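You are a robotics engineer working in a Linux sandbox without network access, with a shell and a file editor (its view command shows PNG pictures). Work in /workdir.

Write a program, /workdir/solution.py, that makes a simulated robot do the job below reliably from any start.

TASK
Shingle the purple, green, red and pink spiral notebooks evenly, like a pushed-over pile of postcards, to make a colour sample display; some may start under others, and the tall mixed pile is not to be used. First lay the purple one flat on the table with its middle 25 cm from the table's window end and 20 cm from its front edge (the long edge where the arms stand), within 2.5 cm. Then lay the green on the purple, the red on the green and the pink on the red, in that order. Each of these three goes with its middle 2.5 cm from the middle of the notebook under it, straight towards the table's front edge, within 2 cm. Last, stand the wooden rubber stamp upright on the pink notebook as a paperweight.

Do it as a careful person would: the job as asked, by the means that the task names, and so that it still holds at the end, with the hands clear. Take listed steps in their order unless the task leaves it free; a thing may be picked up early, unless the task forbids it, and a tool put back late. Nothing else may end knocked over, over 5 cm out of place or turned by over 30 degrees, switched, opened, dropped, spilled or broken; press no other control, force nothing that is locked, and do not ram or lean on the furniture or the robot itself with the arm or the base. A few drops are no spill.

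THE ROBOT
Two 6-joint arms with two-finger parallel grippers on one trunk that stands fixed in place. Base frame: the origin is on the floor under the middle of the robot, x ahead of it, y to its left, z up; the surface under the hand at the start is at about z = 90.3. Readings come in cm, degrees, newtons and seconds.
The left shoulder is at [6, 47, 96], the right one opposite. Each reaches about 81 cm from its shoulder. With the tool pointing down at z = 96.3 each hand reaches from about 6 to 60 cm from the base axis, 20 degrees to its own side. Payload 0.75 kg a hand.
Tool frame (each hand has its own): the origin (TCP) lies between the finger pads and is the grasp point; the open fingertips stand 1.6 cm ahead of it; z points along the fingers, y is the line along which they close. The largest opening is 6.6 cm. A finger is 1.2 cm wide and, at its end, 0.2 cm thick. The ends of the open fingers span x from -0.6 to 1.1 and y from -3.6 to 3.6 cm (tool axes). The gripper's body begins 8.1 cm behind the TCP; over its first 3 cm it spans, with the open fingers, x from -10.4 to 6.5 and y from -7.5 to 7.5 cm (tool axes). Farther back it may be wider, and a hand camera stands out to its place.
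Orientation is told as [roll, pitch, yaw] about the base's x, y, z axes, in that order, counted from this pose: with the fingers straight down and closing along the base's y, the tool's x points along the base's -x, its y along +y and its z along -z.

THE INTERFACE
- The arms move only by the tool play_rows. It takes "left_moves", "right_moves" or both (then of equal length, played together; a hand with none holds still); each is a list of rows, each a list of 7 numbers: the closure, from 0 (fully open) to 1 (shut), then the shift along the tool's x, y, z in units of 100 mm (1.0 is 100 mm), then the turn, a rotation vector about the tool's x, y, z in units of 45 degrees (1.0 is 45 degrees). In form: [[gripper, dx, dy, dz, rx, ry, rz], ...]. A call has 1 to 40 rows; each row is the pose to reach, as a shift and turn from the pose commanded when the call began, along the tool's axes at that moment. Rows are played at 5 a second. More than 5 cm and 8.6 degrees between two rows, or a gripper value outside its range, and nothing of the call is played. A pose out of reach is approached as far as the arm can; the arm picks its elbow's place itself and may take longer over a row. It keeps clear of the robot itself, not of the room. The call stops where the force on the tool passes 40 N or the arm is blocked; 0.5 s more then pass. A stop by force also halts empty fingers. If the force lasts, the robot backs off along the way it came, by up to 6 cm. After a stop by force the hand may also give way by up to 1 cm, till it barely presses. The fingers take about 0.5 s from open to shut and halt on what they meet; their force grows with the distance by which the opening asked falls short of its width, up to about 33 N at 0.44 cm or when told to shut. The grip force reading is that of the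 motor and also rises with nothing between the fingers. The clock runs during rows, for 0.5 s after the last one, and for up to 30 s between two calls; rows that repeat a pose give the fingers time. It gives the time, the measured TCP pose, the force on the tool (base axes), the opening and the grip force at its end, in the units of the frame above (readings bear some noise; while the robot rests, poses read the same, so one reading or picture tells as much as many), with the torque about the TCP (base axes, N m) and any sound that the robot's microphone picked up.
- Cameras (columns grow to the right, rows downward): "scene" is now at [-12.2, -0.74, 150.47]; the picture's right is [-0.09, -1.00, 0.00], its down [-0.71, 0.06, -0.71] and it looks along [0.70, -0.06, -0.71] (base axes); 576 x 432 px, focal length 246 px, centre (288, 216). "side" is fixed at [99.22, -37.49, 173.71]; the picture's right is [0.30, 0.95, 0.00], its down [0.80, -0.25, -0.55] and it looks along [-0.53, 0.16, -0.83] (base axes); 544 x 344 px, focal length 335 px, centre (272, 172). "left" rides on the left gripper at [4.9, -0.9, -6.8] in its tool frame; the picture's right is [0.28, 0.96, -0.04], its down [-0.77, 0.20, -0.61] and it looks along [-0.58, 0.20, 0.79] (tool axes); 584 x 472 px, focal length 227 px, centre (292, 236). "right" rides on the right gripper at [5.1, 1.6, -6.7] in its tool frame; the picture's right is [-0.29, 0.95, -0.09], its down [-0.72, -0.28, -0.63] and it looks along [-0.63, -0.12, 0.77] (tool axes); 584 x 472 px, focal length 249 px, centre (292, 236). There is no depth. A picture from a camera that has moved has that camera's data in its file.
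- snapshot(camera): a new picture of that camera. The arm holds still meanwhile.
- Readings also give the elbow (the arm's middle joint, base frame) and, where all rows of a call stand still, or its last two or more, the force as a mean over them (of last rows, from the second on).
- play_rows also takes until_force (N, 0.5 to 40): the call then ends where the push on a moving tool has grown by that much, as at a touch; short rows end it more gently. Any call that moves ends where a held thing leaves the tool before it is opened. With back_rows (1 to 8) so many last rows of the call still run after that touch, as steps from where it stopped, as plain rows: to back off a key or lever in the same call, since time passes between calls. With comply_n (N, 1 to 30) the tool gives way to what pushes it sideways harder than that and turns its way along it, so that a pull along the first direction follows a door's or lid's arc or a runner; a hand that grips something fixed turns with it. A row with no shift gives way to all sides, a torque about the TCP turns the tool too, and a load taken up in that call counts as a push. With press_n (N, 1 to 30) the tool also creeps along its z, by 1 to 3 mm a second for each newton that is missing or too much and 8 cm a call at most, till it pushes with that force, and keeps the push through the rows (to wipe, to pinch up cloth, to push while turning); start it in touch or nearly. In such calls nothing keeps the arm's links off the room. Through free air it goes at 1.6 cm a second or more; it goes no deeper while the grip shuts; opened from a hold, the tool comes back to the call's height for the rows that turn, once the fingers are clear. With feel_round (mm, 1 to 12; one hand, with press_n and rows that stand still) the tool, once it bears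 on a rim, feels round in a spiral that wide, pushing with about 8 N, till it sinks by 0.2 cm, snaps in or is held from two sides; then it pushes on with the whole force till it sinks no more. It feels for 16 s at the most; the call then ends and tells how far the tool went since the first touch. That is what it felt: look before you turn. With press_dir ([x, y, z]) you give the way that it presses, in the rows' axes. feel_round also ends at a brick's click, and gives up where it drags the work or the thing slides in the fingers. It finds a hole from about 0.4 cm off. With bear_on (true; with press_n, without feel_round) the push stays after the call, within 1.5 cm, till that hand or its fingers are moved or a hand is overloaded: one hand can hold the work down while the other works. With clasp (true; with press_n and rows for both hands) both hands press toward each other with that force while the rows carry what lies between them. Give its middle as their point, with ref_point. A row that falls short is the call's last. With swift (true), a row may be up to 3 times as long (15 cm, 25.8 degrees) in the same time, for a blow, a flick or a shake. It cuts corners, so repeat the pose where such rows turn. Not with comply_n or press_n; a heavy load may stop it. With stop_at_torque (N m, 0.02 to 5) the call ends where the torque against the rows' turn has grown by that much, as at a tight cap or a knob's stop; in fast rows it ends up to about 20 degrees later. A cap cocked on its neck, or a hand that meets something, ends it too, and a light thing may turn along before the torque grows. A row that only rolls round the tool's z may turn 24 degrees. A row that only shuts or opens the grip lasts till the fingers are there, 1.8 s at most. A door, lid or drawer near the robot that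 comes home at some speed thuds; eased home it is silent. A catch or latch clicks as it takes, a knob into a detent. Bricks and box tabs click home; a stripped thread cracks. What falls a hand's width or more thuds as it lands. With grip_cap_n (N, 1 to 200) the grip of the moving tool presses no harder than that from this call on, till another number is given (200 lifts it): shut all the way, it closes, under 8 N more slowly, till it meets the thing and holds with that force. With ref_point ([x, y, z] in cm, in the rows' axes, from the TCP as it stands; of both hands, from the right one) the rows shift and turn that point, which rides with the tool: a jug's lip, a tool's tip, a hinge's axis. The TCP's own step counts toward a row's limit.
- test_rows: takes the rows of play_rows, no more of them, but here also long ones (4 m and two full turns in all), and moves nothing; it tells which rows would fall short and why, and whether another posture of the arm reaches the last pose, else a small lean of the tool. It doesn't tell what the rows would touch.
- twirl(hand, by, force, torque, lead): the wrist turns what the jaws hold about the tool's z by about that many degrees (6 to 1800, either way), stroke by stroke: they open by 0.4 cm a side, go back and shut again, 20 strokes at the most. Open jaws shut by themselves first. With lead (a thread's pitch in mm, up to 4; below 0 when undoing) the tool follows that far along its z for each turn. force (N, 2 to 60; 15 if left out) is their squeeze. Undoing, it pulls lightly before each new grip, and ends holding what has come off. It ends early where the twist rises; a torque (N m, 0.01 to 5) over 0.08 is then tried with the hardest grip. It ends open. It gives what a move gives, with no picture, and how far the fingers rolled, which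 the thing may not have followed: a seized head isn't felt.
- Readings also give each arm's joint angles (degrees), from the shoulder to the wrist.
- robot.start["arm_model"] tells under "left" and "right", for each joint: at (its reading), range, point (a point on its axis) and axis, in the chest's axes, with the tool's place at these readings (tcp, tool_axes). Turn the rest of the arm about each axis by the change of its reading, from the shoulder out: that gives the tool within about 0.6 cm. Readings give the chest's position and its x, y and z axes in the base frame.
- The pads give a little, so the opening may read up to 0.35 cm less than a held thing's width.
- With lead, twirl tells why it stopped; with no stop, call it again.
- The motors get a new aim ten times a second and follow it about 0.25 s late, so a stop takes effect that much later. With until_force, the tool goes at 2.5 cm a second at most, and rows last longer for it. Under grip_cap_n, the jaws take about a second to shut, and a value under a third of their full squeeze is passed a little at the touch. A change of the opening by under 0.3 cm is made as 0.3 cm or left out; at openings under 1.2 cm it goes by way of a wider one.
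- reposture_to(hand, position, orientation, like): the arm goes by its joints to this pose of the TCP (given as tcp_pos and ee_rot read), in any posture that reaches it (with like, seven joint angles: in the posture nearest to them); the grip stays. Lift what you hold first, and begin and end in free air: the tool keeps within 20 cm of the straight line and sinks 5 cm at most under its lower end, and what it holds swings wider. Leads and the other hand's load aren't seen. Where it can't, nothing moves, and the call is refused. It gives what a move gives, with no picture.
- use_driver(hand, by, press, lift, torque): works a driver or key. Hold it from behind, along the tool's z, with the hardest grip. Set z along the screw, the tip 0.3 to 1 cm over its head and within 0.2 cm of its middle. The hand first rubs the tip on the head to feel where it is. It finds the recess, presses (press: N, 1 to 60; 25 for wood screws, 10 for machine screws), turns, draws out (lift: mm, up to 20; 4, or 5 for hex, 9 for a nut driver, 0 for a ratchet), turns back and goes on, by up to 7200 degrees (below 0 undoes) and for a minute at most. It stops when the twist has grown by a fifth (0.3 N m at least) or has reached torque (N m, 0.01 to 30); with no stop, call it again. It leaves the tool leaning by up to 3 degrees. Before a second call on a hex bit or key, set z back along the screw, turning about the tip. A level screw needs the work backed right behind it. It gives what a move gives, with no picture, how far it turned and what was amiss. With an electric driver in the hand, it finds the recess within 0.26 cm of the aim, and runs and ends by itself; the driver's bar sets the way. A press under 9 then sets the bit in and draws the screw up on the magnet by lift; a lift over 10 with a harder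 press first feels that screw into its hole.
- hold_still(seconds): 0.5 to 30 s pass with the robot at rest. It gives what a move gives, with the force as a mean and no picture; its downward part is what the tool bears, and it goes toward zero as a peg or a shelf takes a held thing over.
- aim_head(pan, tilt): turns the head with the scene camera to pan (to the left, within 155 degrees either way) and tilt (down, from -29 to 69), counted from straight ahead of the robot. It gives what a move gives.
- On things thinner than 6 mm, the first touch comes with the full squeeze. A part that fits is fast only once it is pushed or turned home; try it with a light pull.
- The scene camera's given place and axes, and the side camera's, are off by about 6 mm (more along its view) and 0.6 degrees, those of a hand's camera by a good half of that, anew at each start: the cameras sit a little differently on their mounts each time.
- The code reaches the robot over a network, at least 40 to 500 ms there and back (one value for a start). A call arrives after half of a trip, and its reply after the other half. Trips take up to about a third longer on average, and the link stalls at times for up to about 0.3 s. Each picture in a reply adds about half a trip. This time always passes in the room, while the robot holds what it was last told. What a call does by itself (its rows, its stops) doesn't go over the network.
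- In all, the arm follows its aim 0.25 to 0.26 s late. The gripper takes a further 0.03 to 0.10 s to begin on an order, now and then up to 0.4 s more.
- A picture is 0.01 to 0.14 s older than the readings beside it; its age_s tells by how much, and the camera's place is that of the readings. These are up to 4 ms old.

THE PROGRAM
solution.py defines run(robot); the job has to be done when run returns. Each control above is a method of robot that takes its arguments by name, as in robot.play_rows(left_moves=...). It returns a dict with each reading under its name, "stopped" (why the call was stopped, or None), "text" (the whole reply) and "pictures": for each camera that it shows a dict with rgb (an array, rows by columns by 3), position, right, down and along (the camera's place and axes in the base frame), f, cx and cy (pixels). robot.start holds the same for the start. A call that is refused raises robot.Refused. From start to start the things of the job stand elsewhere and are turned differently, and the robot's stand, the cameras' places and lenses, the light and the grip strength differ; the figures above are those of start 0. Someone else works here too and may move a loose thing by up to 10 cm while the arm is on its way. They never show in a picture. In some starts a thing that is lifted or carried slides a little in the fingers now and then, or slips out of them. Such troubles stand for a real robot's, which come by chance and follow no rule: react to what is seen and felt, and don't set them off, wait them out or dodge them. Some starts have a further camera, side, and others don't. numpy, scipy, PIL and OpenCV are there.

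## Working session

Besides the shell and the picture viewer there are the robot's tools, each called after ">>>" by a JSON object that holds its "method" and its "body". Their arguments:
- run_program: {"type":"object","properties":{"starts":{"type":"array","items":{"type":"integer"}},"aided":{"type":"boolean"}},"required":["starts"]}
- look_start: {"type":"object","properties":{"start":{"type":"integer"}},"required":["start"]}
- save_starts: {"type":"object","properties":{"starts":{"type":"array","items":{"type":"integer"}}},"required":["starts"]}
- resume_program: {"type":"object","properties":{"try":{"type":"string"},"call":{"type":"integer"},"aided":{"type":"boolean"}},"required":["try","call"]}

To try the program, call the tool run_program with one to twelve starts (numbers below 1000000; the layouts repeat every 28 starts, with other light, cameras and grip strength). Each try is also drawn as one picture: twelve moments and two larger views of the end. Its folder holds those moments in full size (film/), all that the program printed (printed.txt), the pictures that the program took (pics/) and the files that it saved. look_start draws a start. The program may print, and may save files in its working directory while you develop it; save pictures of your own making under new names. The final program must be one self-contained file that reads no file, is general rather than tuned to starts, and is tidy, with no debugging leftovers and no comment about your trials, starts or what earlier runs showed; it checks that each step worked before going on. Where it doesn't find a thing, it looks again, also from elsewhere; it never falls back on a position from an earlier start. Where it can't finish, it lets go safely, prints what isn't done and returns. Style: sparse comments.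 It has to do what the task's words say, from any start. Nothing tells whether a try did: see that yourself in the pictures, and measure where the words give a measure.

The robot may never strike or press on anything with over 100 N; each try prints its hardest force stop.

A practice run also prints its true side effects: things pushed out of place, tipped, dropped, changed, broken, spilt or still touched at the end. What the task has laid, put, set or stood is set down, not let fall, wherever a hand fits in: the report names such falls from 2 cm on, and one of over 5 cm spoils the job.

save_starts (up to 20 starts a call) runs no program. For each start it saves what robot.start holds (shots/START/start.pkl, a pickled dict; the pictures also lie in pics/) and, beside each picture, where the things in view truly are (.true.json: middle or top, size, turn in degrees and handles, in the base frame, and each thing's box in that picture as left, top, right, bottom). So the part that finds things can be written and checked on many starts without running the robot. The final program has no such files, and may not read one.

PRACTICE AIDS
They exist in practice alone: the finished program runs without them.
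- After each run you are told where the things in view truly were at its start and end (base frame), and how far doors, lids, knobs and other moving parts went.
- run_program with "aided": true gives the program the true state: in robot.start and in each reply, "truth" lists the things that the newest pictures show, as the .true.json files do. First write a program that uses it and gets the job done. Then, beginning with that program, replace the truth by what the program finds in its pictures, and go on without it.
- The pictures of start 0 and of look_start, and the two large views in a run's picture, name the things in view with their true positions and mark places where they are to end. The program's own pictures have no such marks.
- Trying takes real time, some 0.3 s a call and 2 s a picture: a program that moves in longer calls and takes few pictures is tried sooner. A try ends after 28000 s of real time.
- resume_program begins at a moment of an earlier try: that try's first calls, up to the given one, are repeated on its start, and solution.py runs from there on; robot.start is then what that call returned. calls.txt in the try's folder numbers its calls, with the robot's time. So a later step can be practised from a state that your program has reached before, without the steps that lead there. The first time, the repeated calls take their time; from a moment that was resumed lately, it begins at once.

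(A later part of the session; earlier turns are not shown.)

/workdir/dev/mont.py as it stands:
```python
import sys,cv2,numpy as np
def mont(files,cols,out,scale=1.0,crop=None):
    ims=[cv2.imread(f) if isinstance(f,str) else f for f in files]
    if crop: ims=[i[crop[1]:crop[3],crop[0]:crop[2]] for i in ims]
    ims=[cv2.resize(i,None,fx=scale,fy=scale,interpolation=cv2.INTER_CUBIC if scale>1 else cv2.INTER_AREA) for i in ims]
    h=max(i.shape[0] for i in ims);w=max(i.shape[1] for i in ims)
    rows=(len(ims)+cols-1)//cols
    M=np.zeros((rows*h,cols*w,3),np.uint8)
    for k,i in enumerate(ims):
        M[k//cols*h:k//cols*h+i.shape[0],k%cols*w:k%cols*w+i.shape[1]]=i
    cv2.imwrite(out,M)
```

View /tmp/a.png

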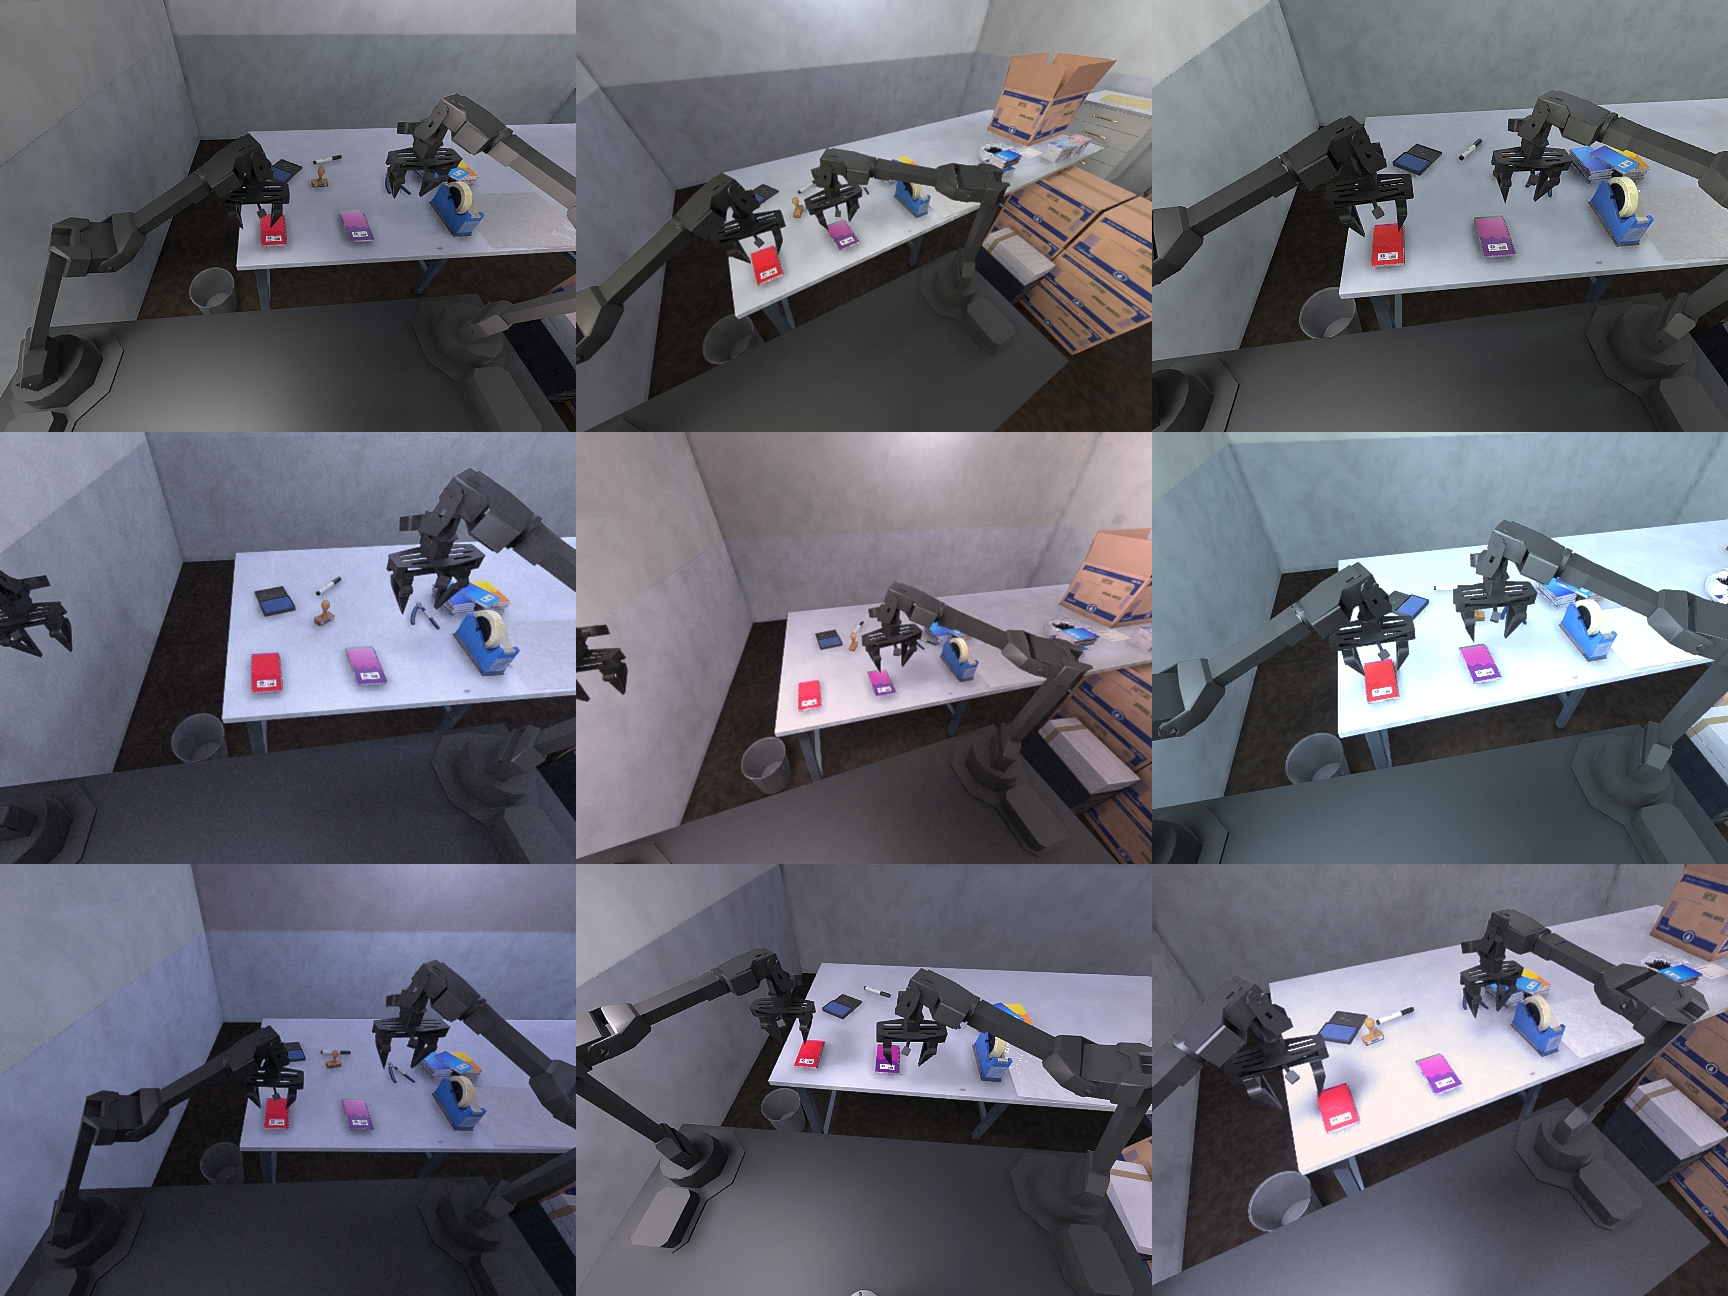

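View /tmp/b.png

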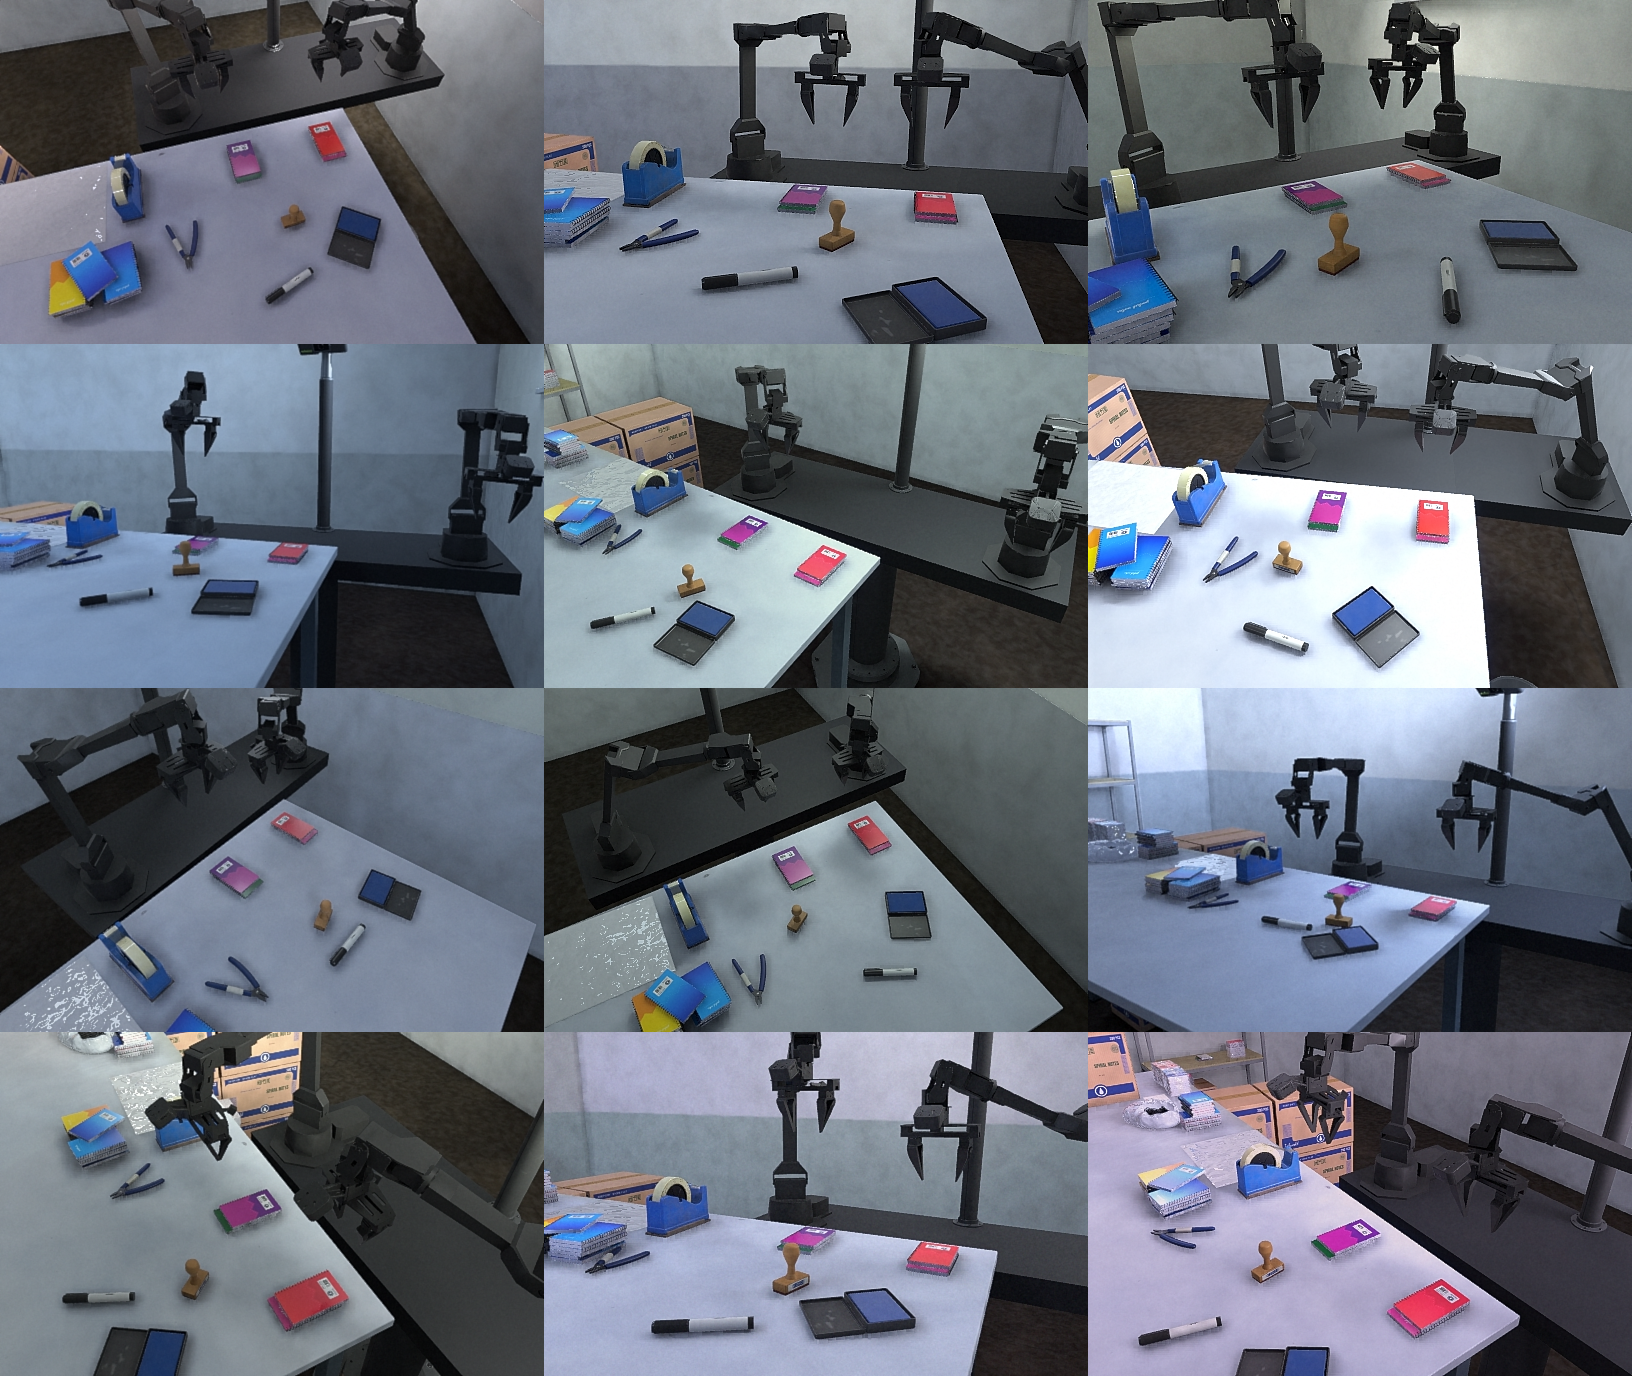

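```bash
cd /workdir; cat > dev/summ2.py <<'E'
import json,glob,pickle,numpy as np
np.set_printoptions(precision=1,suppress=True,linewidth=200)
for s in range(28):
    d=pickle.load(open(f'shots/{s}/start.pkl','rb'))
    th={}
    for f in glob.glob(f'shots/{s}/pics/*.true.json'):
        for t in json.load(open(f))['things']:
            th[(t['name'],tuple(t.get('centre',t.get('top'))))]=t
    T=[t for t in th.values() if 'table' in t['name']][0]
    nb=[t for t in th.values() if t['name']=='spiral notebook' and t['centre'][2]<T['top'][2]+2]
    top=sorted([t for t in nb if t['centre'][2]>T['top'][2]+.7],key=lambda t:t['centre'][1])
    v=np.array(top[1]['centre'][:2])-top[0]['centre'][:2]; v/=np.linalg.norm(v)
    u=np.array([v[1],-v[0]])
    c=np.array(T['top'][:2])-28*u+25*v
    def tf(p): q=np.array(p[:2])-c; return np.array([q@u,-q@v])
    st=[t for t in th.values() if t['name']=='rubber stamp']
    print(s,'corner',c,'z',T['top'][2],'yaw %.1f'%np.degrees(np.arctan2(u[1],u[0])),*[tf(t['centre']) for t in sorted(nb,key=lambda t:(round(tf(t['centre'])[1]/10),t['centre'][2]))],'stamp',[(tf(t['centre']),t['centre'][:2],t['yaw'],t['tilt'],t['size']) for t in st],len(d['pictures']),{tuple(t['size']) for t in nb})
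E
python3 dev/summ2.py; cd dev; python3 -c "
from mont import *
mont([f'../shots/{s}/pics/000_side.png' for s in range(12,28)],4,'/tmp/b.png',0.9)
mont([f'../shots/{s}/pics/000_{c}.png' for s in (1,2,7) for c in ('left','right')],2,'/tmp/a.png',1.2)
"
```

```text
0 corner [28.1  9.7] z 90.3 yaw -0.6 [13.5 10.9] [12.  11.2] [13.5 38.3] [12.  38.2] stamp [(array([35.6, 29.9]), [63.3, -20.6], -87.0, 0, [6.2, 3.0, 7.8])] 4 {(8.0, 12.4, 0.7)}
1 corner [25.3 16.1] z 90.5 yaw 1.7 [13.5 10.8] [12.  11.1] [13.5 38.2] [12.  38.1] stamp [(array([32.7, 27.6]), [58.8, -10.6], -28.0, 0, [6.2, 3.0, 7.8])] 4 {(8.0, 12.4, 0.7)}
2 corner [24. 17.] z 90.4 yaw -2.1 [13.6 10.8] [12.1 11.2] [13.6 38.2] [12.1 38.2] stamp [(array([38.5, 47.1]), [60.8, -31.5], -70.0, 0, [6.2, 3.0, 7.8])] 4 {(8.0, 12.4, 0.7)}
3 corner [24.6 10.4] z 89.7 yaw -2.3 [13.5 10.8] [12.  11.1] [13.5 38.1] [12.  38.2] stamp [(array([33. , 30.3]), [56.4, -21.2], -64.0, 0, [6.2, 3.0, 7.8])] 4 {(8.0, 12.4, 0.7)}
4 corner [32.1 13.2] z 90.9 yaw -4.3 [13.5 10.8] [11.9 11.2] [13.4 38.1] [11.9 38.1] stamp [(array([38.1, 32.2]), [67.7, -21.7], -32.0, 0, [6.2, 3.0, 7.8])] 4 {(8.0, 12.4, 0.7)}
5 corner [24.6 15. ] z 90.5 yaw 3.2 [13.5 10.8] [11.9 11.1] [13.5 38.1] [11.9 38.1] stamp [(array([32.2, 43.3]), [59.1, -26.4], 80.0, 0, [6.2, 3.0, 7.8])] 4 {(8.0, 12.4, 0.7)}
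6 corner [26.2 12.8] z 89.5 yaw -2.1 [13.5 10.8] [12.  11.2] [13.5 38.1] [12.  38.2] stamp [(array([39.4, 34. ]), [64.4, -22.6], 103.0, 0, [6.2, 3.0, 7.8])] 4 {(8.0, 12.4, 0.7)}
7 corner [31.6 35.4] z 90.2 yaw -1.1 [13.4 10.9] [11.9 11.2] [13.4 38.2] [11.9 38.2] stamp [(array([29.7, 45.5]), [60.4, -10.6], -59.0, 0, [6.2, 3.0, 7.8])] 4 {(8.0, 12.4, 0.7)}
8 corner [24.2 10.4] z 90.7 yaw -1.5 [13.5 10.8] [12.  11.1] [13.5 38.2] [12.  38.1] stamp [(array([34. , 26.2]), [57.5, -16.7], -81.0, 0, [6.2, 3.0, 7.8])] 4 {(8.0, 12.4, 0.7)}
9 corner [24.  12.4] z 89.0 yaw -1.3 [13.6 10.8] [12.1 11.3] [13.6 38.2] [12.1 38.3] stamp [(array([30.8, 24.5]), [54.2, -12.8], -141.0, 0, [6.2, 3.0, 7.8])] 4 {(8.0, 12.4, 0.7)}
10 corner [22.8 13.6] z 89.9 yaw 3.2 [13.5 10.9] [12.  11.3] [13.5 38.3] [12.  38.2] stamp [(array([36. , 30.2]), [60.4, -14.5], 169.0, 0, [6.2, 3.0, 7.8])] 4 {(8.0, 12.4, 0.7)}
11 corner [27.3 14.6] z 89.2 yaw 0.2 [13.5 10.8] [12.  11.2] [13.5 38.2] [12.  38.2] stamp [(array([32., 38.]), [59.4, -23.3], -170.0, 0, [6.2, 3.0, 7.8])] 4 {(8.0, 12.4, 0.7)}
12 corner [25.9 16.4] z 90.1 yaw 4.9 [13.4 10.9] [12.  11.2] [13.5 38.2] [12.  38.2] stamp [(array([31.8, 45. ]), [61.4, -25.7], -145.0, 0, [6.2, 3.0, 7.8])] 4 {(8.0, 12.4, 0.7)}
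13 corner [27.1 15.1] z 89.3 yaw -4.0 [13.5 10.8] [12.  11.2] [13.5 38.2] [12.  38.2] stamp [(array([37.6, 42.7]), [61.6, -30.1], 45.0, 0, [6.2, 3.0, 7.8])] 4 {(8.0, 12.4, 0.7)}
14 corner [26.7 17. ] z 89.7 yaw 1.1 [13.5 10.8] [12.  11.2] [13.5 38.1] [12.  38.2] stamp [(array([31.5, 31. ]), [58.8, -13.4], 33.0, 0, [6.2, 3.0, 7.8])] 4 {(8.0, 12.4, 0.7)}
15 corner [22.2 19.4] z 89.7 yaw 4.5 [13.6 10.8] [12.  11.1] [13.5 38.1] [12.  38.1] stamp [(array([39.8, 38.4]), [64.9, -15.7], 79.0, 0, [6.2, 3.0, 7.8])] 4 {(8.0, 12.4, 0.7)}
16 corner [24.4 12.9] z 90.2 yaw 3.2 [13.6 10.8] [12.  11.1] [13.6 38.1] [12.  38.1] stamp [(array([33.3, 32.7]), [59.4, -17.9], -161.0, 0, [6.2, 3.0, 7.8])] 4 {(8.0, 12.4, 0.7)}
17 corner [27.  18.6] z 89.2 yaw 2.5 [13.4 10.8] [12.  11.2] [13.5 38.2] [12.  38.2] stamp [(array([28.8, 41.9]), [57.6, -21.9], 65.0, 0, [6.2, 3.0, 7.8])] 4 {(8.0, 12.4, 0.7)}
18 corner [16.5 19.5] z 89.1 yaw 5.5 [13.5 10.8] [12.1 11.2] [13.6 38.2] [12.1 38.2] stamp [(array([29.9, 19.2]), [48.1, 3.3], -80.0, 0, [6.2, 3.0, 7.8])] 4 {(8.0, 12.4, 0.7)}
19 corner [27.6 13.6] z 89.7 yaw -4.5 [13.6 10.9] [12.  11.2] [13.5 38.3] [12.  38.2] stamp [(array([42.4, 47.5]), [66.2, -37.1], 8.0, 0, [6.2, 3.0, 7.8])] 4 {(8.0, 12.4, 0.7)}
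20 corner [32.  23.2] z 89.1 yaw -7.0 [13.5 10.9] [12.  11.3] [13.5 38.3] [12.  38.3] stamp [(array([33. , 32.2]), [60.8, -12.8], -157.0, 0, [6.2, 3.0, 7.8])] 4 {(8.0, 12.4, 0.7)}
21 corner [16.9 21.4] z 89.3 yaw 4.3 [13.4 10.9] [12.  11.3] [13.5 38.3] [12.  38.2] stamp [(array([33.8, 21.4]), [52.2, 2.5], 131.0, 0, [6.2, 3.0, 7.8])] 4 {(8.0, 12.4, 0.7)}
22 corner [23.4 17.6] z 90.5 yaw 0.4 [13.5 10.8] [12.  11.2] [13.5 38.2] [12.  38.2] stamp [(array([39.9, 45.7]), [63.7, -27.8], -153.0, 0, [6.2, 3.0, 7.8])] 4 {(8.0, 12.4, 0.7)}
23 corner [29.6  9.1] z 90.1 yaw 0.4 [13.5 10.8] [12.  11.2] [13.5 38.2] [12.  38.2] stamp [(array([37.2, 34.2]), [67.1, -24.8], 138.0, 0, [6.2, 3.0, 7.8])] 4 {(8.0, 12.4, 0.7)}
24 corner [29.5 11.7] z 89.9 yaw -6.8 [13.5 10.8] [12.1 11.2] [13.6 38.2] [12.1 38.2] stamp [(array([33.9, 47.2]), [57.5, -39.1], -24.0, 0, [6.2, 3.0, 7.8])] 4 {(8.0, 12.4, 0.7)}
25 corner [21.7 26.4] z 90.7 yaw 0.8 [13.5 10.8] [12.  11.2] [13.5 38.1] [12.  38.2] stamp [(array([32.8, 47.2]), [55.2, -20.3], -160.0, 0, [6.2, 3.0, 7.8])] 4 {(8.0, 12.4, 0.7)}
26 corner [23.2 15.1] z 90.0 yaw 1.9 [13.5 10.8] [12.  11.2] [13.5 38.2] [12.  38.2] stamp [(array([28. , 38.5]), [52.4, -22.5], 175.0, 0, [6.2, 3.0, 7.8])] 4 {(8.0, 12.4, 0.7)}
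27 corner [23.3 15.6] z 90.1 yaw 5.5 [13.5 10.8] [12.1 11.2] [13.6 38.3] [12.1 38.2] stamp [(array([27.5, 39.5]), [54.5, -21.1], 83.0, 0, [6.2, 3.0, 7.8])] 4 {(8.0, 12.4, 0.7)}
```

View /tmp/b.png

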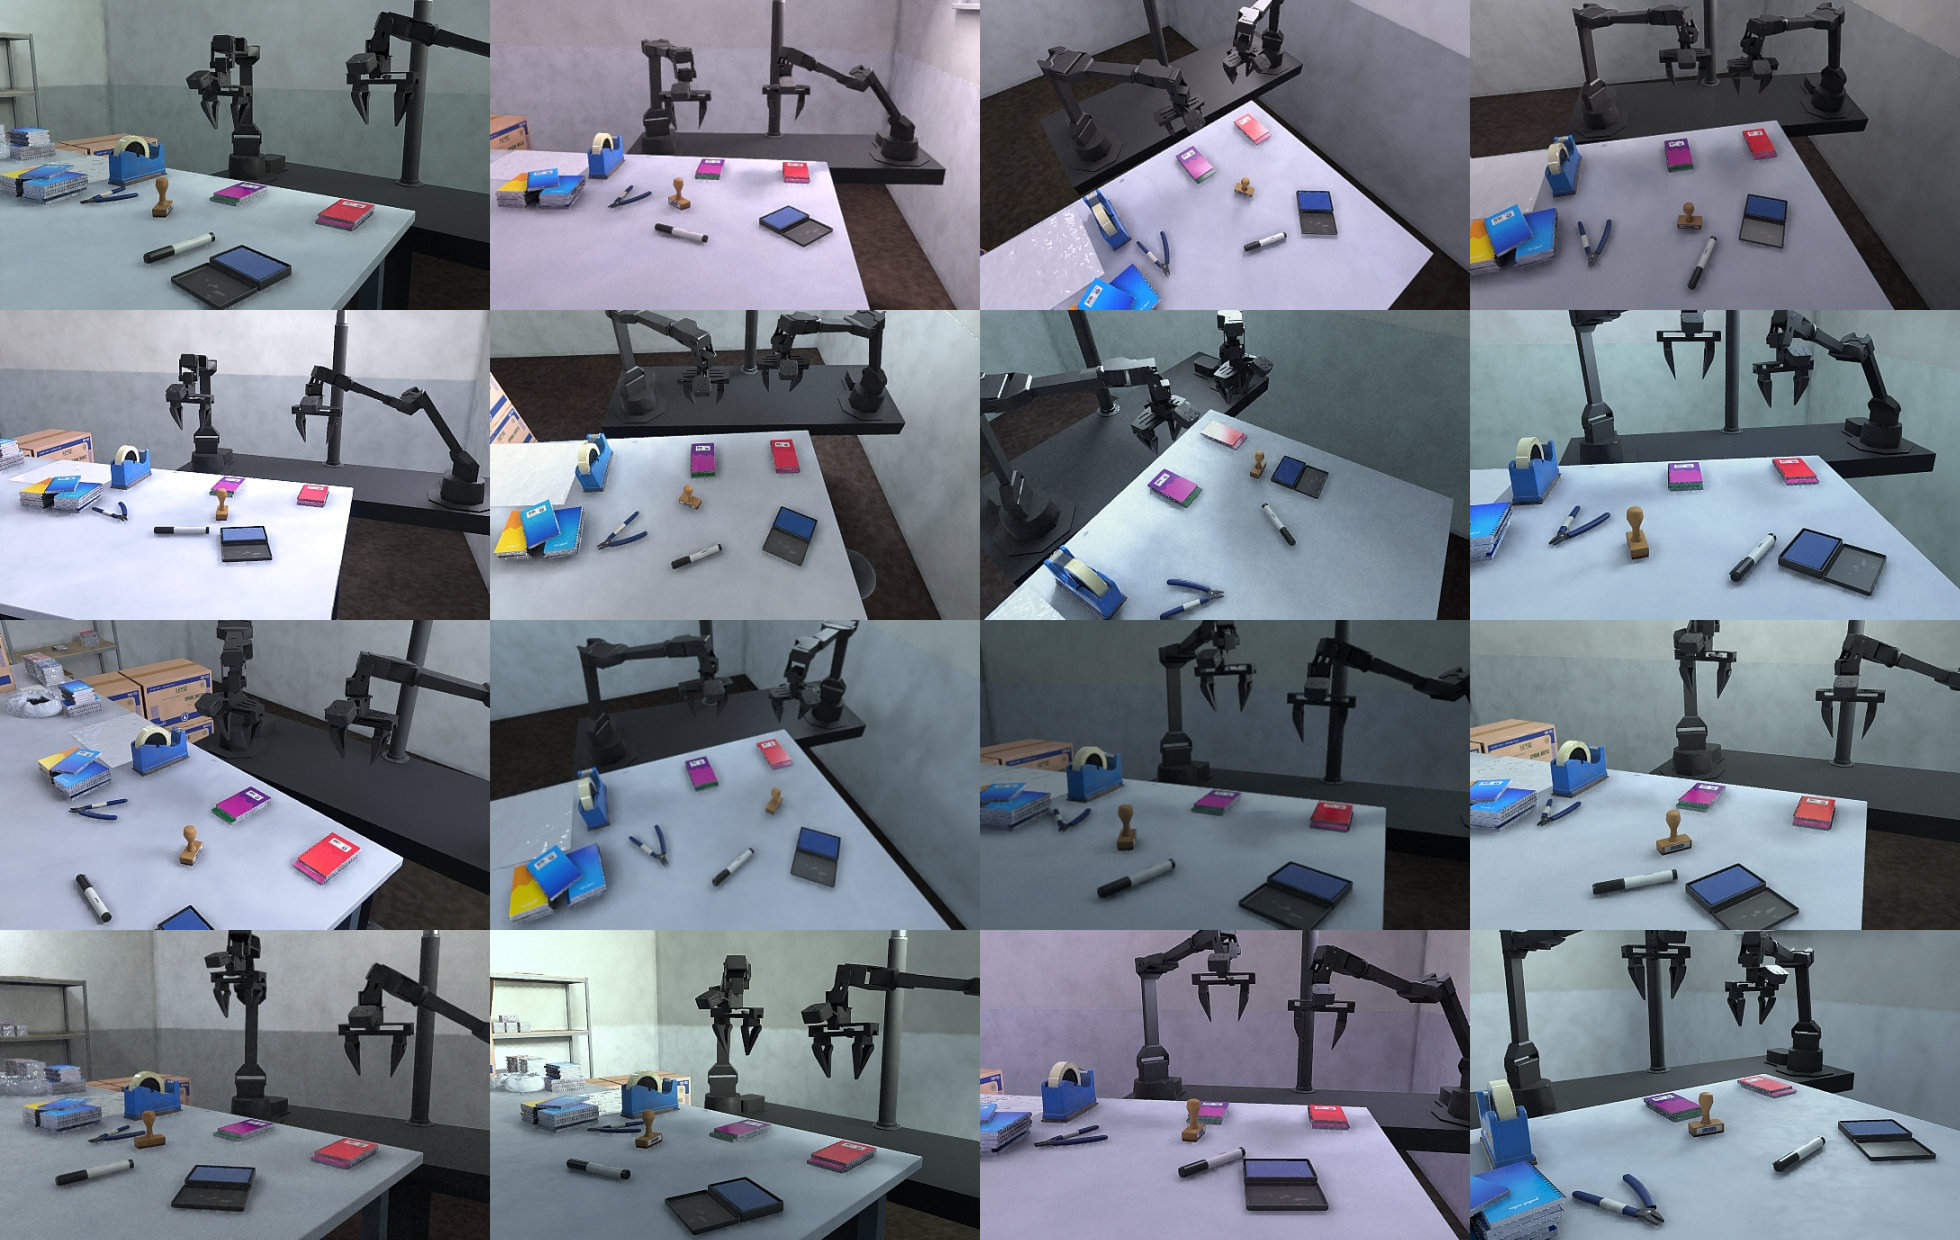

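View /tmp/a.png

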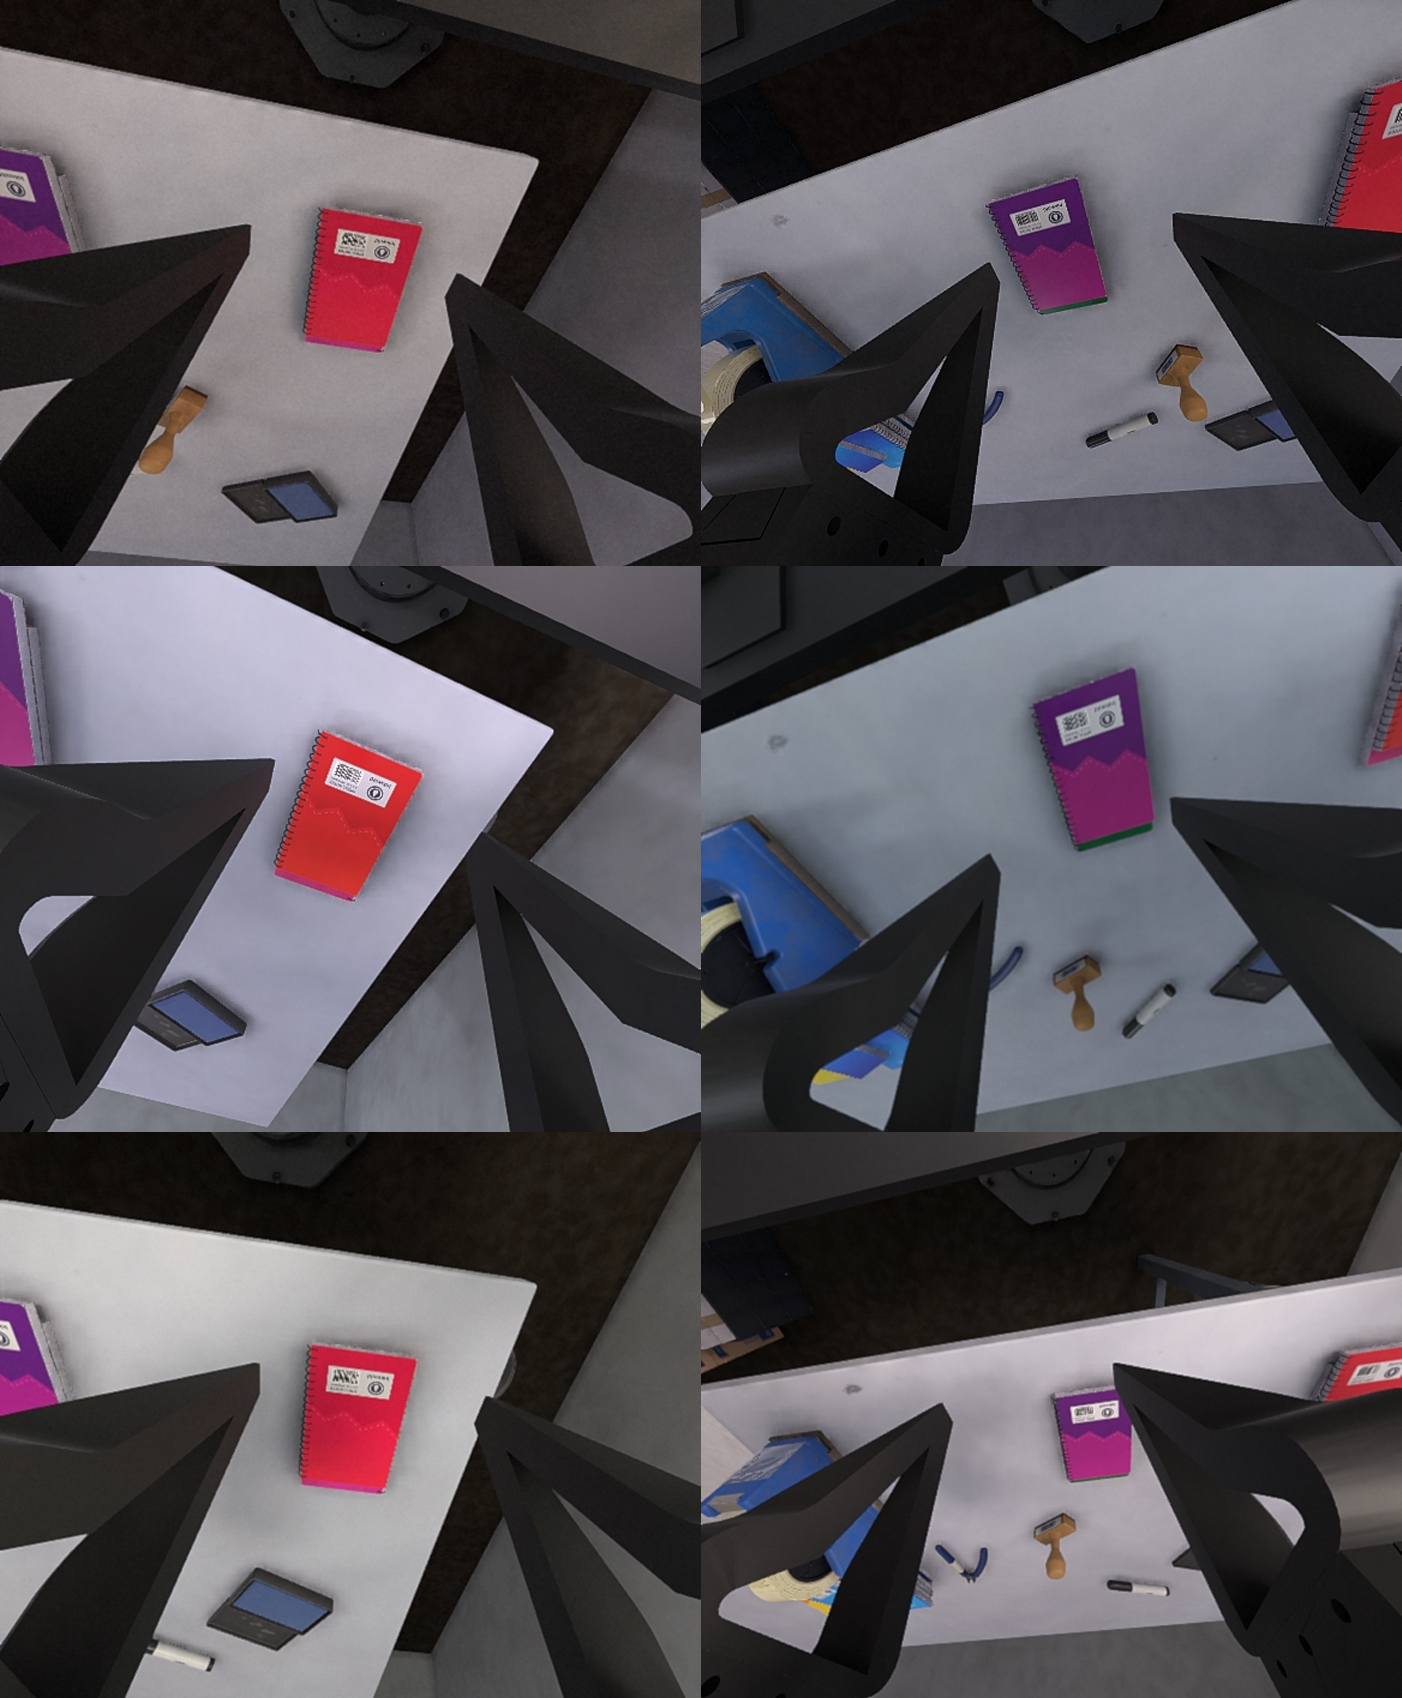

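```bash
cd /workdir; cat > dev/base0.py <<'E'
import pickle, time
import cv2
import numpy as np
from scipy.spatial.transform import Rotation as Rot

DOWN = np.diag([-1.0, 1.0, -1.0])
def rot(axis, deg):
    a=np.asarray(axis,float); return Rot.from_rotvec(a/np.linalg.norm(a)*np.radians(deg)).as_matrix()
X,Y,Z=np.eye(3)
def from_rpy(r): return Rot.from_euler('xyz', r, degrees=True).as_matrix() @ DOWN
def to_rpy(R): return Rot.from_matrix(R @ DOWN).as_euler('xyz', degrees=True)
def rv(R): return Rot.from_matrix(R).as_rotvec()

class Kin:
    def __init__(s, start, hand):
        m=start['arm_model'][hand]; k=[0,1,3,4,5,6]
        c=np.array(start['chest position'])
        s.at=np.radians(m['at'])[k]; s.ax=np.array(m['axis'])[k]; s.ax/=np.linalg.norm(s.ax,axis=1)[:,None]
        s.pt=np.array(m['point'])[k]+c; s.rng=np.radians(m['range'])[k]
        s.tcp=np.array(m['tcp'])+c; s.R=Rot.from_matrix(np.array(m['tool_axes']).T).as_matrix()
    def fk(s,q):
        R=np.eye(3);t=np.zeros(3);A=[];P=[]
        for a,p,d in zip(s.ax,s.pt,q-s.at):
            A.append(R@a);P.append(R@p+t)
            r=cv2.Rodrigues(a*d)[0]
            t=t+R@(p-r@p);R=R@r
        return R@s.tcp+t,R@s.R,np.array(A),np.array(P)
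    def ik(s,p,R,q):
        q=np.array(q,float)
        for i in range(80):
            pp,RR,A,P=s.fk(q)
            e=np.r_[(p-pp)/20,cv2.Rodrigues(R@RR.T)[0].ravel()]
            if np.abs(e).max()<1e-3: return q
            J=np.vstack([np.cross(A,pp-P).T/20,A.T])
            d=np.linalg.solve(J.T@J+1e-3*np.eye(6),J.T@e)
            q=np.clip(q+d*min(1,.4/np.abs(d).max()),s.rng[:,0],s.rng[:,1])
        return None

def side_R(tilt,yaw,flip):
    z=np.array([1.,0,0]);y=np.array([0,0,1.])*flip;x=np.cross(y,z)
    return rot(Z,yaw)@rot(Y,tilt)@np.column_stack([x,y,z])

class Bot:
    def __init__(s,robot):
        s.r=robot;s.last=robot.start;s.log=[('start',{},robot.start)];s.grip={'left':0.,'right':0.}
        s.cmd={h:s.pose(h) for h in s.grip}
    def call(s,name,**k):
        t=time.time()
        o=getattr(s.r,name)(**k);s.log.append((name,k,o))
        if 'left_tcp_pos' in o: s.last=o
        if o.get('stopped'): print('  stopped:',o['stopped'])
        return o
    def pose(s,h): return np.array(s.last[h+'_tcp_pos']),from_rpy(s.last[h+'_ee_rot'])
    def show(s,h,tag=''):
        o=s.last
        print(len(s.log)-1,tag,'t',o['time_s'],'cmd',s.cmd[h][0].round(2),to_rpy(s.cmd[h][1]).round(1),'pos',o[h+'_tcp_pos'],o[h+'_ee_rot'],'F',o[h+'_wrist_force'],'open',o[h+'_opening'],o[h+'_grasp_force'],'q',o[h+'_joint angles'])
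    def repost(s,h,p,R,like=None):
        k=dict(hand=h,position=[float(v) for v in p],orientation=[float(v) for v in to_rpy(R)])
        if like is not None: k['like']=[float(v) for v in like]
        s.call('reposture_to',**k);s.cmd[h]=(np.array(p,float),R)
    def path(s,h,poses,step=3.,turn=7.,hold=0,**kw):
        p0,R0=s.cmd[h];seq=[];pa,Ra,ga=p0,R0,s.grip[h]
        for p,R,g in poses:
            p=pa if p is None else np.array(p,float);R=Ra if R is None else R;g=ga if g is None else g
            w=rv(Ra.T@R);n=int(max(1,np.ceil(np.linalg.norm(p-pa)/step),np.ceil(np.degrees(np.linalg.norm(w))/turn)))
            for i in range(1,n+1):
                f=i/n;seq.append((pa+f*(p-pa),Ra@Rot.from_rotvec(f*w).as_matrix(),ga+f*(g-ga)))
            pa,Ra,ga=p,R,g
        seq+=[seq[-1]]*hold
        for i in range(0,len(seq),40):
            p0,R0=s.cmd[h]
            rows=[[float(g),*map(float,R0.T@(p-p0)/10),*map(float,np.degrees(rv(R0.T@R))/45)] for p,R,g in seq[i:i+40]]
            o=s.call('play_rows',**{h+'_moves':rows},**kw)
            e=seq[i:i+40][-1];s.cmd[h]=e[:2];s.grip[h]=e[2]
            if o['stopped']:
                s.cmd[h]=(s.pose(h)[0],e[1]);break
        return o
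    def go(s,h,p=None,R=None,g=None,**kw): return s.path(h,[(p,R,g)],**kw)
    def snap(s,c): return s.call('snapshot',camera=c)
    def save(s): pickle.dump(s.log,open('log.pkl','wb'))
E
cat > dev/t_ik.py <<'E'
from base0 import *
np.set_printoptions(precision=0,suppress=True,linewidth=200)
st=pickle.load(open('../shots/0/start.pkl','rb'))
for h,sg in (('right',1),('left',-1)):
    K=Kin(st,h)
    for x,y in [(25,-29),(18,-17),(30,-3),(40,-16),(44,10),(26,-2),(30,24)]:
        for flip in (1,-1):
            R=side_R(25,0,flip);sol=[]
            for q4 in(-90,0,90):
              for q5 in (-70,70):
                for q6 in (-90,90):
                    q=K.ik(np.array([x,y,94.]),R,np.radians([70,10,90,q4,q5,q6]))
                    if q is not None and not any(np.abs(q-s).max()<.05 for s in sol): sol.append(q)
            print(h,x,y,flip,*[np.degrees(q) for q in sol])
E
cd dev; python3 t_ik.py
```

```text
right 25 -29 1 [ 87. -11. 154. 103. -68.  50.] [  87.  -11.  154.  -77.   68. -130.]
right 25 -29 -1 [  87.  -11.  154.  103.  -69. -130.] [ 87. -11. 154. -77.  68.  50.]
right 18 -17 1 [102.   9. 129. 115. -79.  48.] [ 102.    9.  129.  -65.   79. -132.]
right 18 -17 -1 [ 101.    9.  129.  115.  -79. -132.] [102.   9. 129. -65.  79.  48.]
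right 30 -3 1 [ 82.  29.  96. 107. -70.  30.] [  82.   29.   96.  -73.   70. -150.]
right 30 -3 -1 [  82.   29.   96.  107.  -70. -150.] [ 82.  29.  96. -73.  70.  30.]
right 40 -16 1 [ 63.  15. 120.  91. -54.  38.] [  63.   15.  120.  -89.   54. -142.]
right 40 -16 -1 [  63.   15.  120.   91.  -54. -142.] [ 63.  15. 120. -89.  54.  38.]
right 44 10 1
right 44 10 -1
right 26 -2 1 [ 88.  30.  94. 110. -75.  30.] [  88.   30.   94.  -70.   75. -150.]
right 26 -2 -1 [  88.   30.   94.  110.  -75. -150.] [ 88.  30.  94. -70.  75.  30.]
right 30 24 1
right 30 24 -1
left 25 -29 1
left 25 -29 -1
left 18 -17 1
left 18 -17 -1
left 30 -3 1 [  83.   39.   77.  110.  -74. -158.] [ 83.  39.  77. -70.  74.  22.]
left 30 -3 -1 [ 83.  39.  77. 110. -74.  22.] [  83.   39.   77.  -70.   74. -158.]
left 40 -16 1
left 40 -16 -1
left 44 10 1 [  62.   25.  102.   95.  -53. -151.] [ 62.  25. 102. -85.  53.  29.]
left 44 10 -1 [ 62.  25. 102.  95. -53.  29.] [  62.   25.  102.  -85.   53. -151.]
left 26 -2 1 [  88.   36.   82.  111.  -77. -155.] [ 88.  36.  82. -69.  77.  25.]
left 26 -2 -1 [ 88.  36.  82. 111. -77.  25.] [  88.   36.   82.  -69.   77. -155.]
left 30 24 1 [  76.   -1.  143.   95.  -62. -133.] [ 76.  -1. 143. -85.  62.  47.]
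left 30 24 -1 [ 76.  -1. 143.  95. -62.  48.] [  76.   -1.  143.  -85.   62. -132.]
```

>>> {"method": "save_starts", "body": {"starts": [28,57,86,115,144,1013,2022,3031,40040,50049,600058,700067]}}

```text
shots/28: start.pkl, pics/000_scene.true.json, pics/000_right.true.json, pics/000_left.true.json, pics/000_side.true.json
shots/57: start.pkl, pics/000_scene.true.json, pics/000_right.true.json, pics/000_left.true.json, pics/000_side.true.json
shots/86: start.pkl, pics/000_scene.true.json, pics/000_right.true.json, pics/000_left.true.json, pics/000_side.true.json
shots/115: start.pkl, pics/000_scene.true.json, pics/000_right.true.json, pics/000_left.true.json, pics/000_side.true.json
shots/144: start.pkl, pics/000_scene.true.json, pics/000_right.true.json, pics/000_left.true.json, pics/000_side.true.json
shots/1013: start.pkl, pics/000_scene.true.json, pics/000_right.true.json, pics/000_left.true.json, pics/000_side.true.json
shots/2022: start.pkl, pics/000_scene.true.json, pics/000_right.true.json, pics/000_left.true.json, pics/000_side.true.json
shots/3031: start.pkl, pics/000_scene.true.json, pics/000_right.true.json, pics/000_left.true.json, pics/000_side.true.json
shots/40040: start.pkl, pics/000_scene.true.json, pics/000_right.true.json, pics/000_left.true.json, pics/000_side.true.json
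shots/50049: start.pkl, pics/000_scene.true.json, pics/000_right.true.json, pics/000_left.true.json, pics/000_side.true.json
shots/600058: start.pkl, pics/000_scene.true.json, pics/000_right.true.json, pics/000_left.true.json, pics/000_side.true.json
shots/700067: start.pkl, pics/000_scene.true.json, pics/000_right.true.json, pics/000_left.true.json, pics/000_side.true.json
```

```bash
cd /workdir; sed -i 's/for s in range(28):/import sys\nfor s in (list(map(int,sys.argv[1:])) or range(28)):/' dev/summ2.py; python3 dev/summ2.py 28 57 86 115 144 1013 2022 3031 40040 50049 600058 700067
cat > dev/e1.py <<'E'

def run(robot):
    b=Bot(robot)
    try:
        print(robot.start.keys())
        h='right'
        b.go('left',[30,35,115],DOWN,step=4); b.show('left','park')
        print(b.last['text'], b.last.keys(), b.last['pictures'].keys())
        b.go(h,[38,-28.6,100],DOWN,1.0); b.show(h,'above')
        o=b.call('aim_head',pan=-15,tilt=50); print(o['text'],o['pictures'].keys())
        o=b.snap('right');print(o['text'])
        b.go(h,[38,-28.6,95.5],step=1.5); b.show(h,'low')
        for z in (94.5,94,93.5,93,92.5,92):
            b.go(h,[38,-28.6,z],hold=2); b.show(h,'down')
        b.snap('right');b.snap('side')
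        for x in (36,34,32,30,29):
            b.go(h,[x,-28.6,92],step=.7); b.show(h,'drag')
            o=b.snap('side');print([(t['centre'],t['yaw'],t['tilt']) for t in o['truth'] if t['name']=='spiral notebook'])
        b.go(h,[29,-28.6,105]); b.show(h,'up')
        b.snap('right');b.snap('scene')
        b.repost(h,[20,-28.6,100],side_R(20,0,-1),[87,-11,0,154,-77,68,50]); b.show(h,'side')
        b.snap('right');b.snap('scene');b.snap('side')
        b.go(h,[20,-28.6,94],None,0.); b.show(h,'side low')
        b.snap('right');b.snap('scene');b.snap('side')
    finally: b.save()
E
cat dev/base0.py dev/e1.py > solution.py
```

```text
28 corner [28.1  9.7] z 90.3 yaw -0.6 [13.5 10.9] [12.  11.2] [13.5 38.2] [12.  38.2] stamp [(array([35.7, 29.9]), [63.4, -20.6], -87.0, 0, [6.2, 3.0, 7.8])] 4 {(8.0, 12.4, 0.7)}
57 corner [25.3 16.1] z 90.5 yaw 1.7 [13.5 10.8] [12.  11.1] [13.5 38.2] [12.  38.1] stamp [(array([32.7, 27.6]), [58.8, -10.6], -28.0, 0, [6.2, 3.0, 7.8])] 4 {(8.0, 12.4, 0.7)}
86 corner [24. 17.] z 90.4 yaw -2.1 [13.6 10.8] [12.1 11.2] [13.6 38.2] [12.1 38.2] stamp [(array([38.5, 47.1]), [60.8, -31.5], -70.0, 0, [6.2, 3.0, 7.8])] 4 {(8.0, 12.4, 0.7)}
115 corner [24.6 10.4] z 89.7 yaw -2.3 [13.5 10.8] [12.  11.1] [13.5 38.1] [12.  38.2] stamp [(array([33. , 30.3]), [56.4, -21.2], -64.0, 0, [6.2, 3.0, 7.8])] 4 {(8.0, 12.4, 0.7)}
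144 corner [32.1 13.2] z 90.9 yaw -4.3 [13.5 10.8] [11.9 11.2] [13.4 38.1] [11.9 38.1] stamp [(array([38.1, 32.2]), [67.7, -21.7], -32.0, 0, [6.2, 3.0, 7.8])] 4 {(8.0, 12.4, 0.7)}
1013 corner [24.6 15. ] z 90.5 yaw 3.2 [13.5 10.8] [11.9 11.1] [13.5 38.1] [11.9 38.1] stamp [(array([32.2, 43.3]), [59.1, -26.4], 80.0, 0, [6.2, 3.0, 7.8])] 4 {(8.0, 12.4, 0.7)}
2022 corner [26.2 12.8] z 89.5 yaw -2.1 [13.5 10.8] [12.  11.2] [13.5 38.1] [12.  38.2] stamp [(array([39.4, 34. ]), [64.4, -22.6], 103.0, 0, [6.2, 3.0, 7.8])] 4 {(8.0, 12.4, 0.7)}
3031 corner [31.6 35.4] z 90.2 yaw -1.1 [13.4 10.9] [11.9 11.2] [13.4 38.2] [11.9 38.2] stamp [(array([29.7, 45.5]), [60.4, -10.6], -59.0, 0, [6.2, 3.0, 7.8])] 4 {(8.0, 12.4, 0.7)}
40040 corner [28.1  9.7] z 90.3 yaw -0.6 [13.5 10.9] [12.  11.2] [13.5 38.3] [12.  38.2] stamp [(array([35.6, 29.9]), [63.3, -20.6], -87.0, 0, [6.2, 3.0, 7.8])] 4 {(8.0, 12.4, 0.7)}
50049 corner [27.1 15.1] z 89.3 yaw -4.0 [13.5 10.8] [12.  11.2] [13.5 38.2] [12.  38.2] stamp [(array([37.6, 42.7]), [61.6, -30.1], 45.0, 0, [6.2, 3.0, 7.8])] 4 {(8.0, 12.4, 0.7)}
600058 corner [16.5 19.5] z 89.1 yaw 5.5 [13.5 10.8] [12.1 11.2] [13.6 38.2] [12.1 38.2] stamp [(array([29.9, 19.2]), [48.1, 3.3], -80.0, 0, [6.2, 3.0, 7.8])] 4 {(8.0, 12.4, 0.7)}
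700067 corner [27.3 14.6] z 89.2 yaw 0.2 [13.5 10.8] [12.  11.2] [13.5 38.2] [12.  38.2] stamp [(array([32., 38.]), [59.4, -23.3], -170.0, 0, [6.2, 3.0, 7.8])] 4 {(8.0, 12.4, 0.7)}
```

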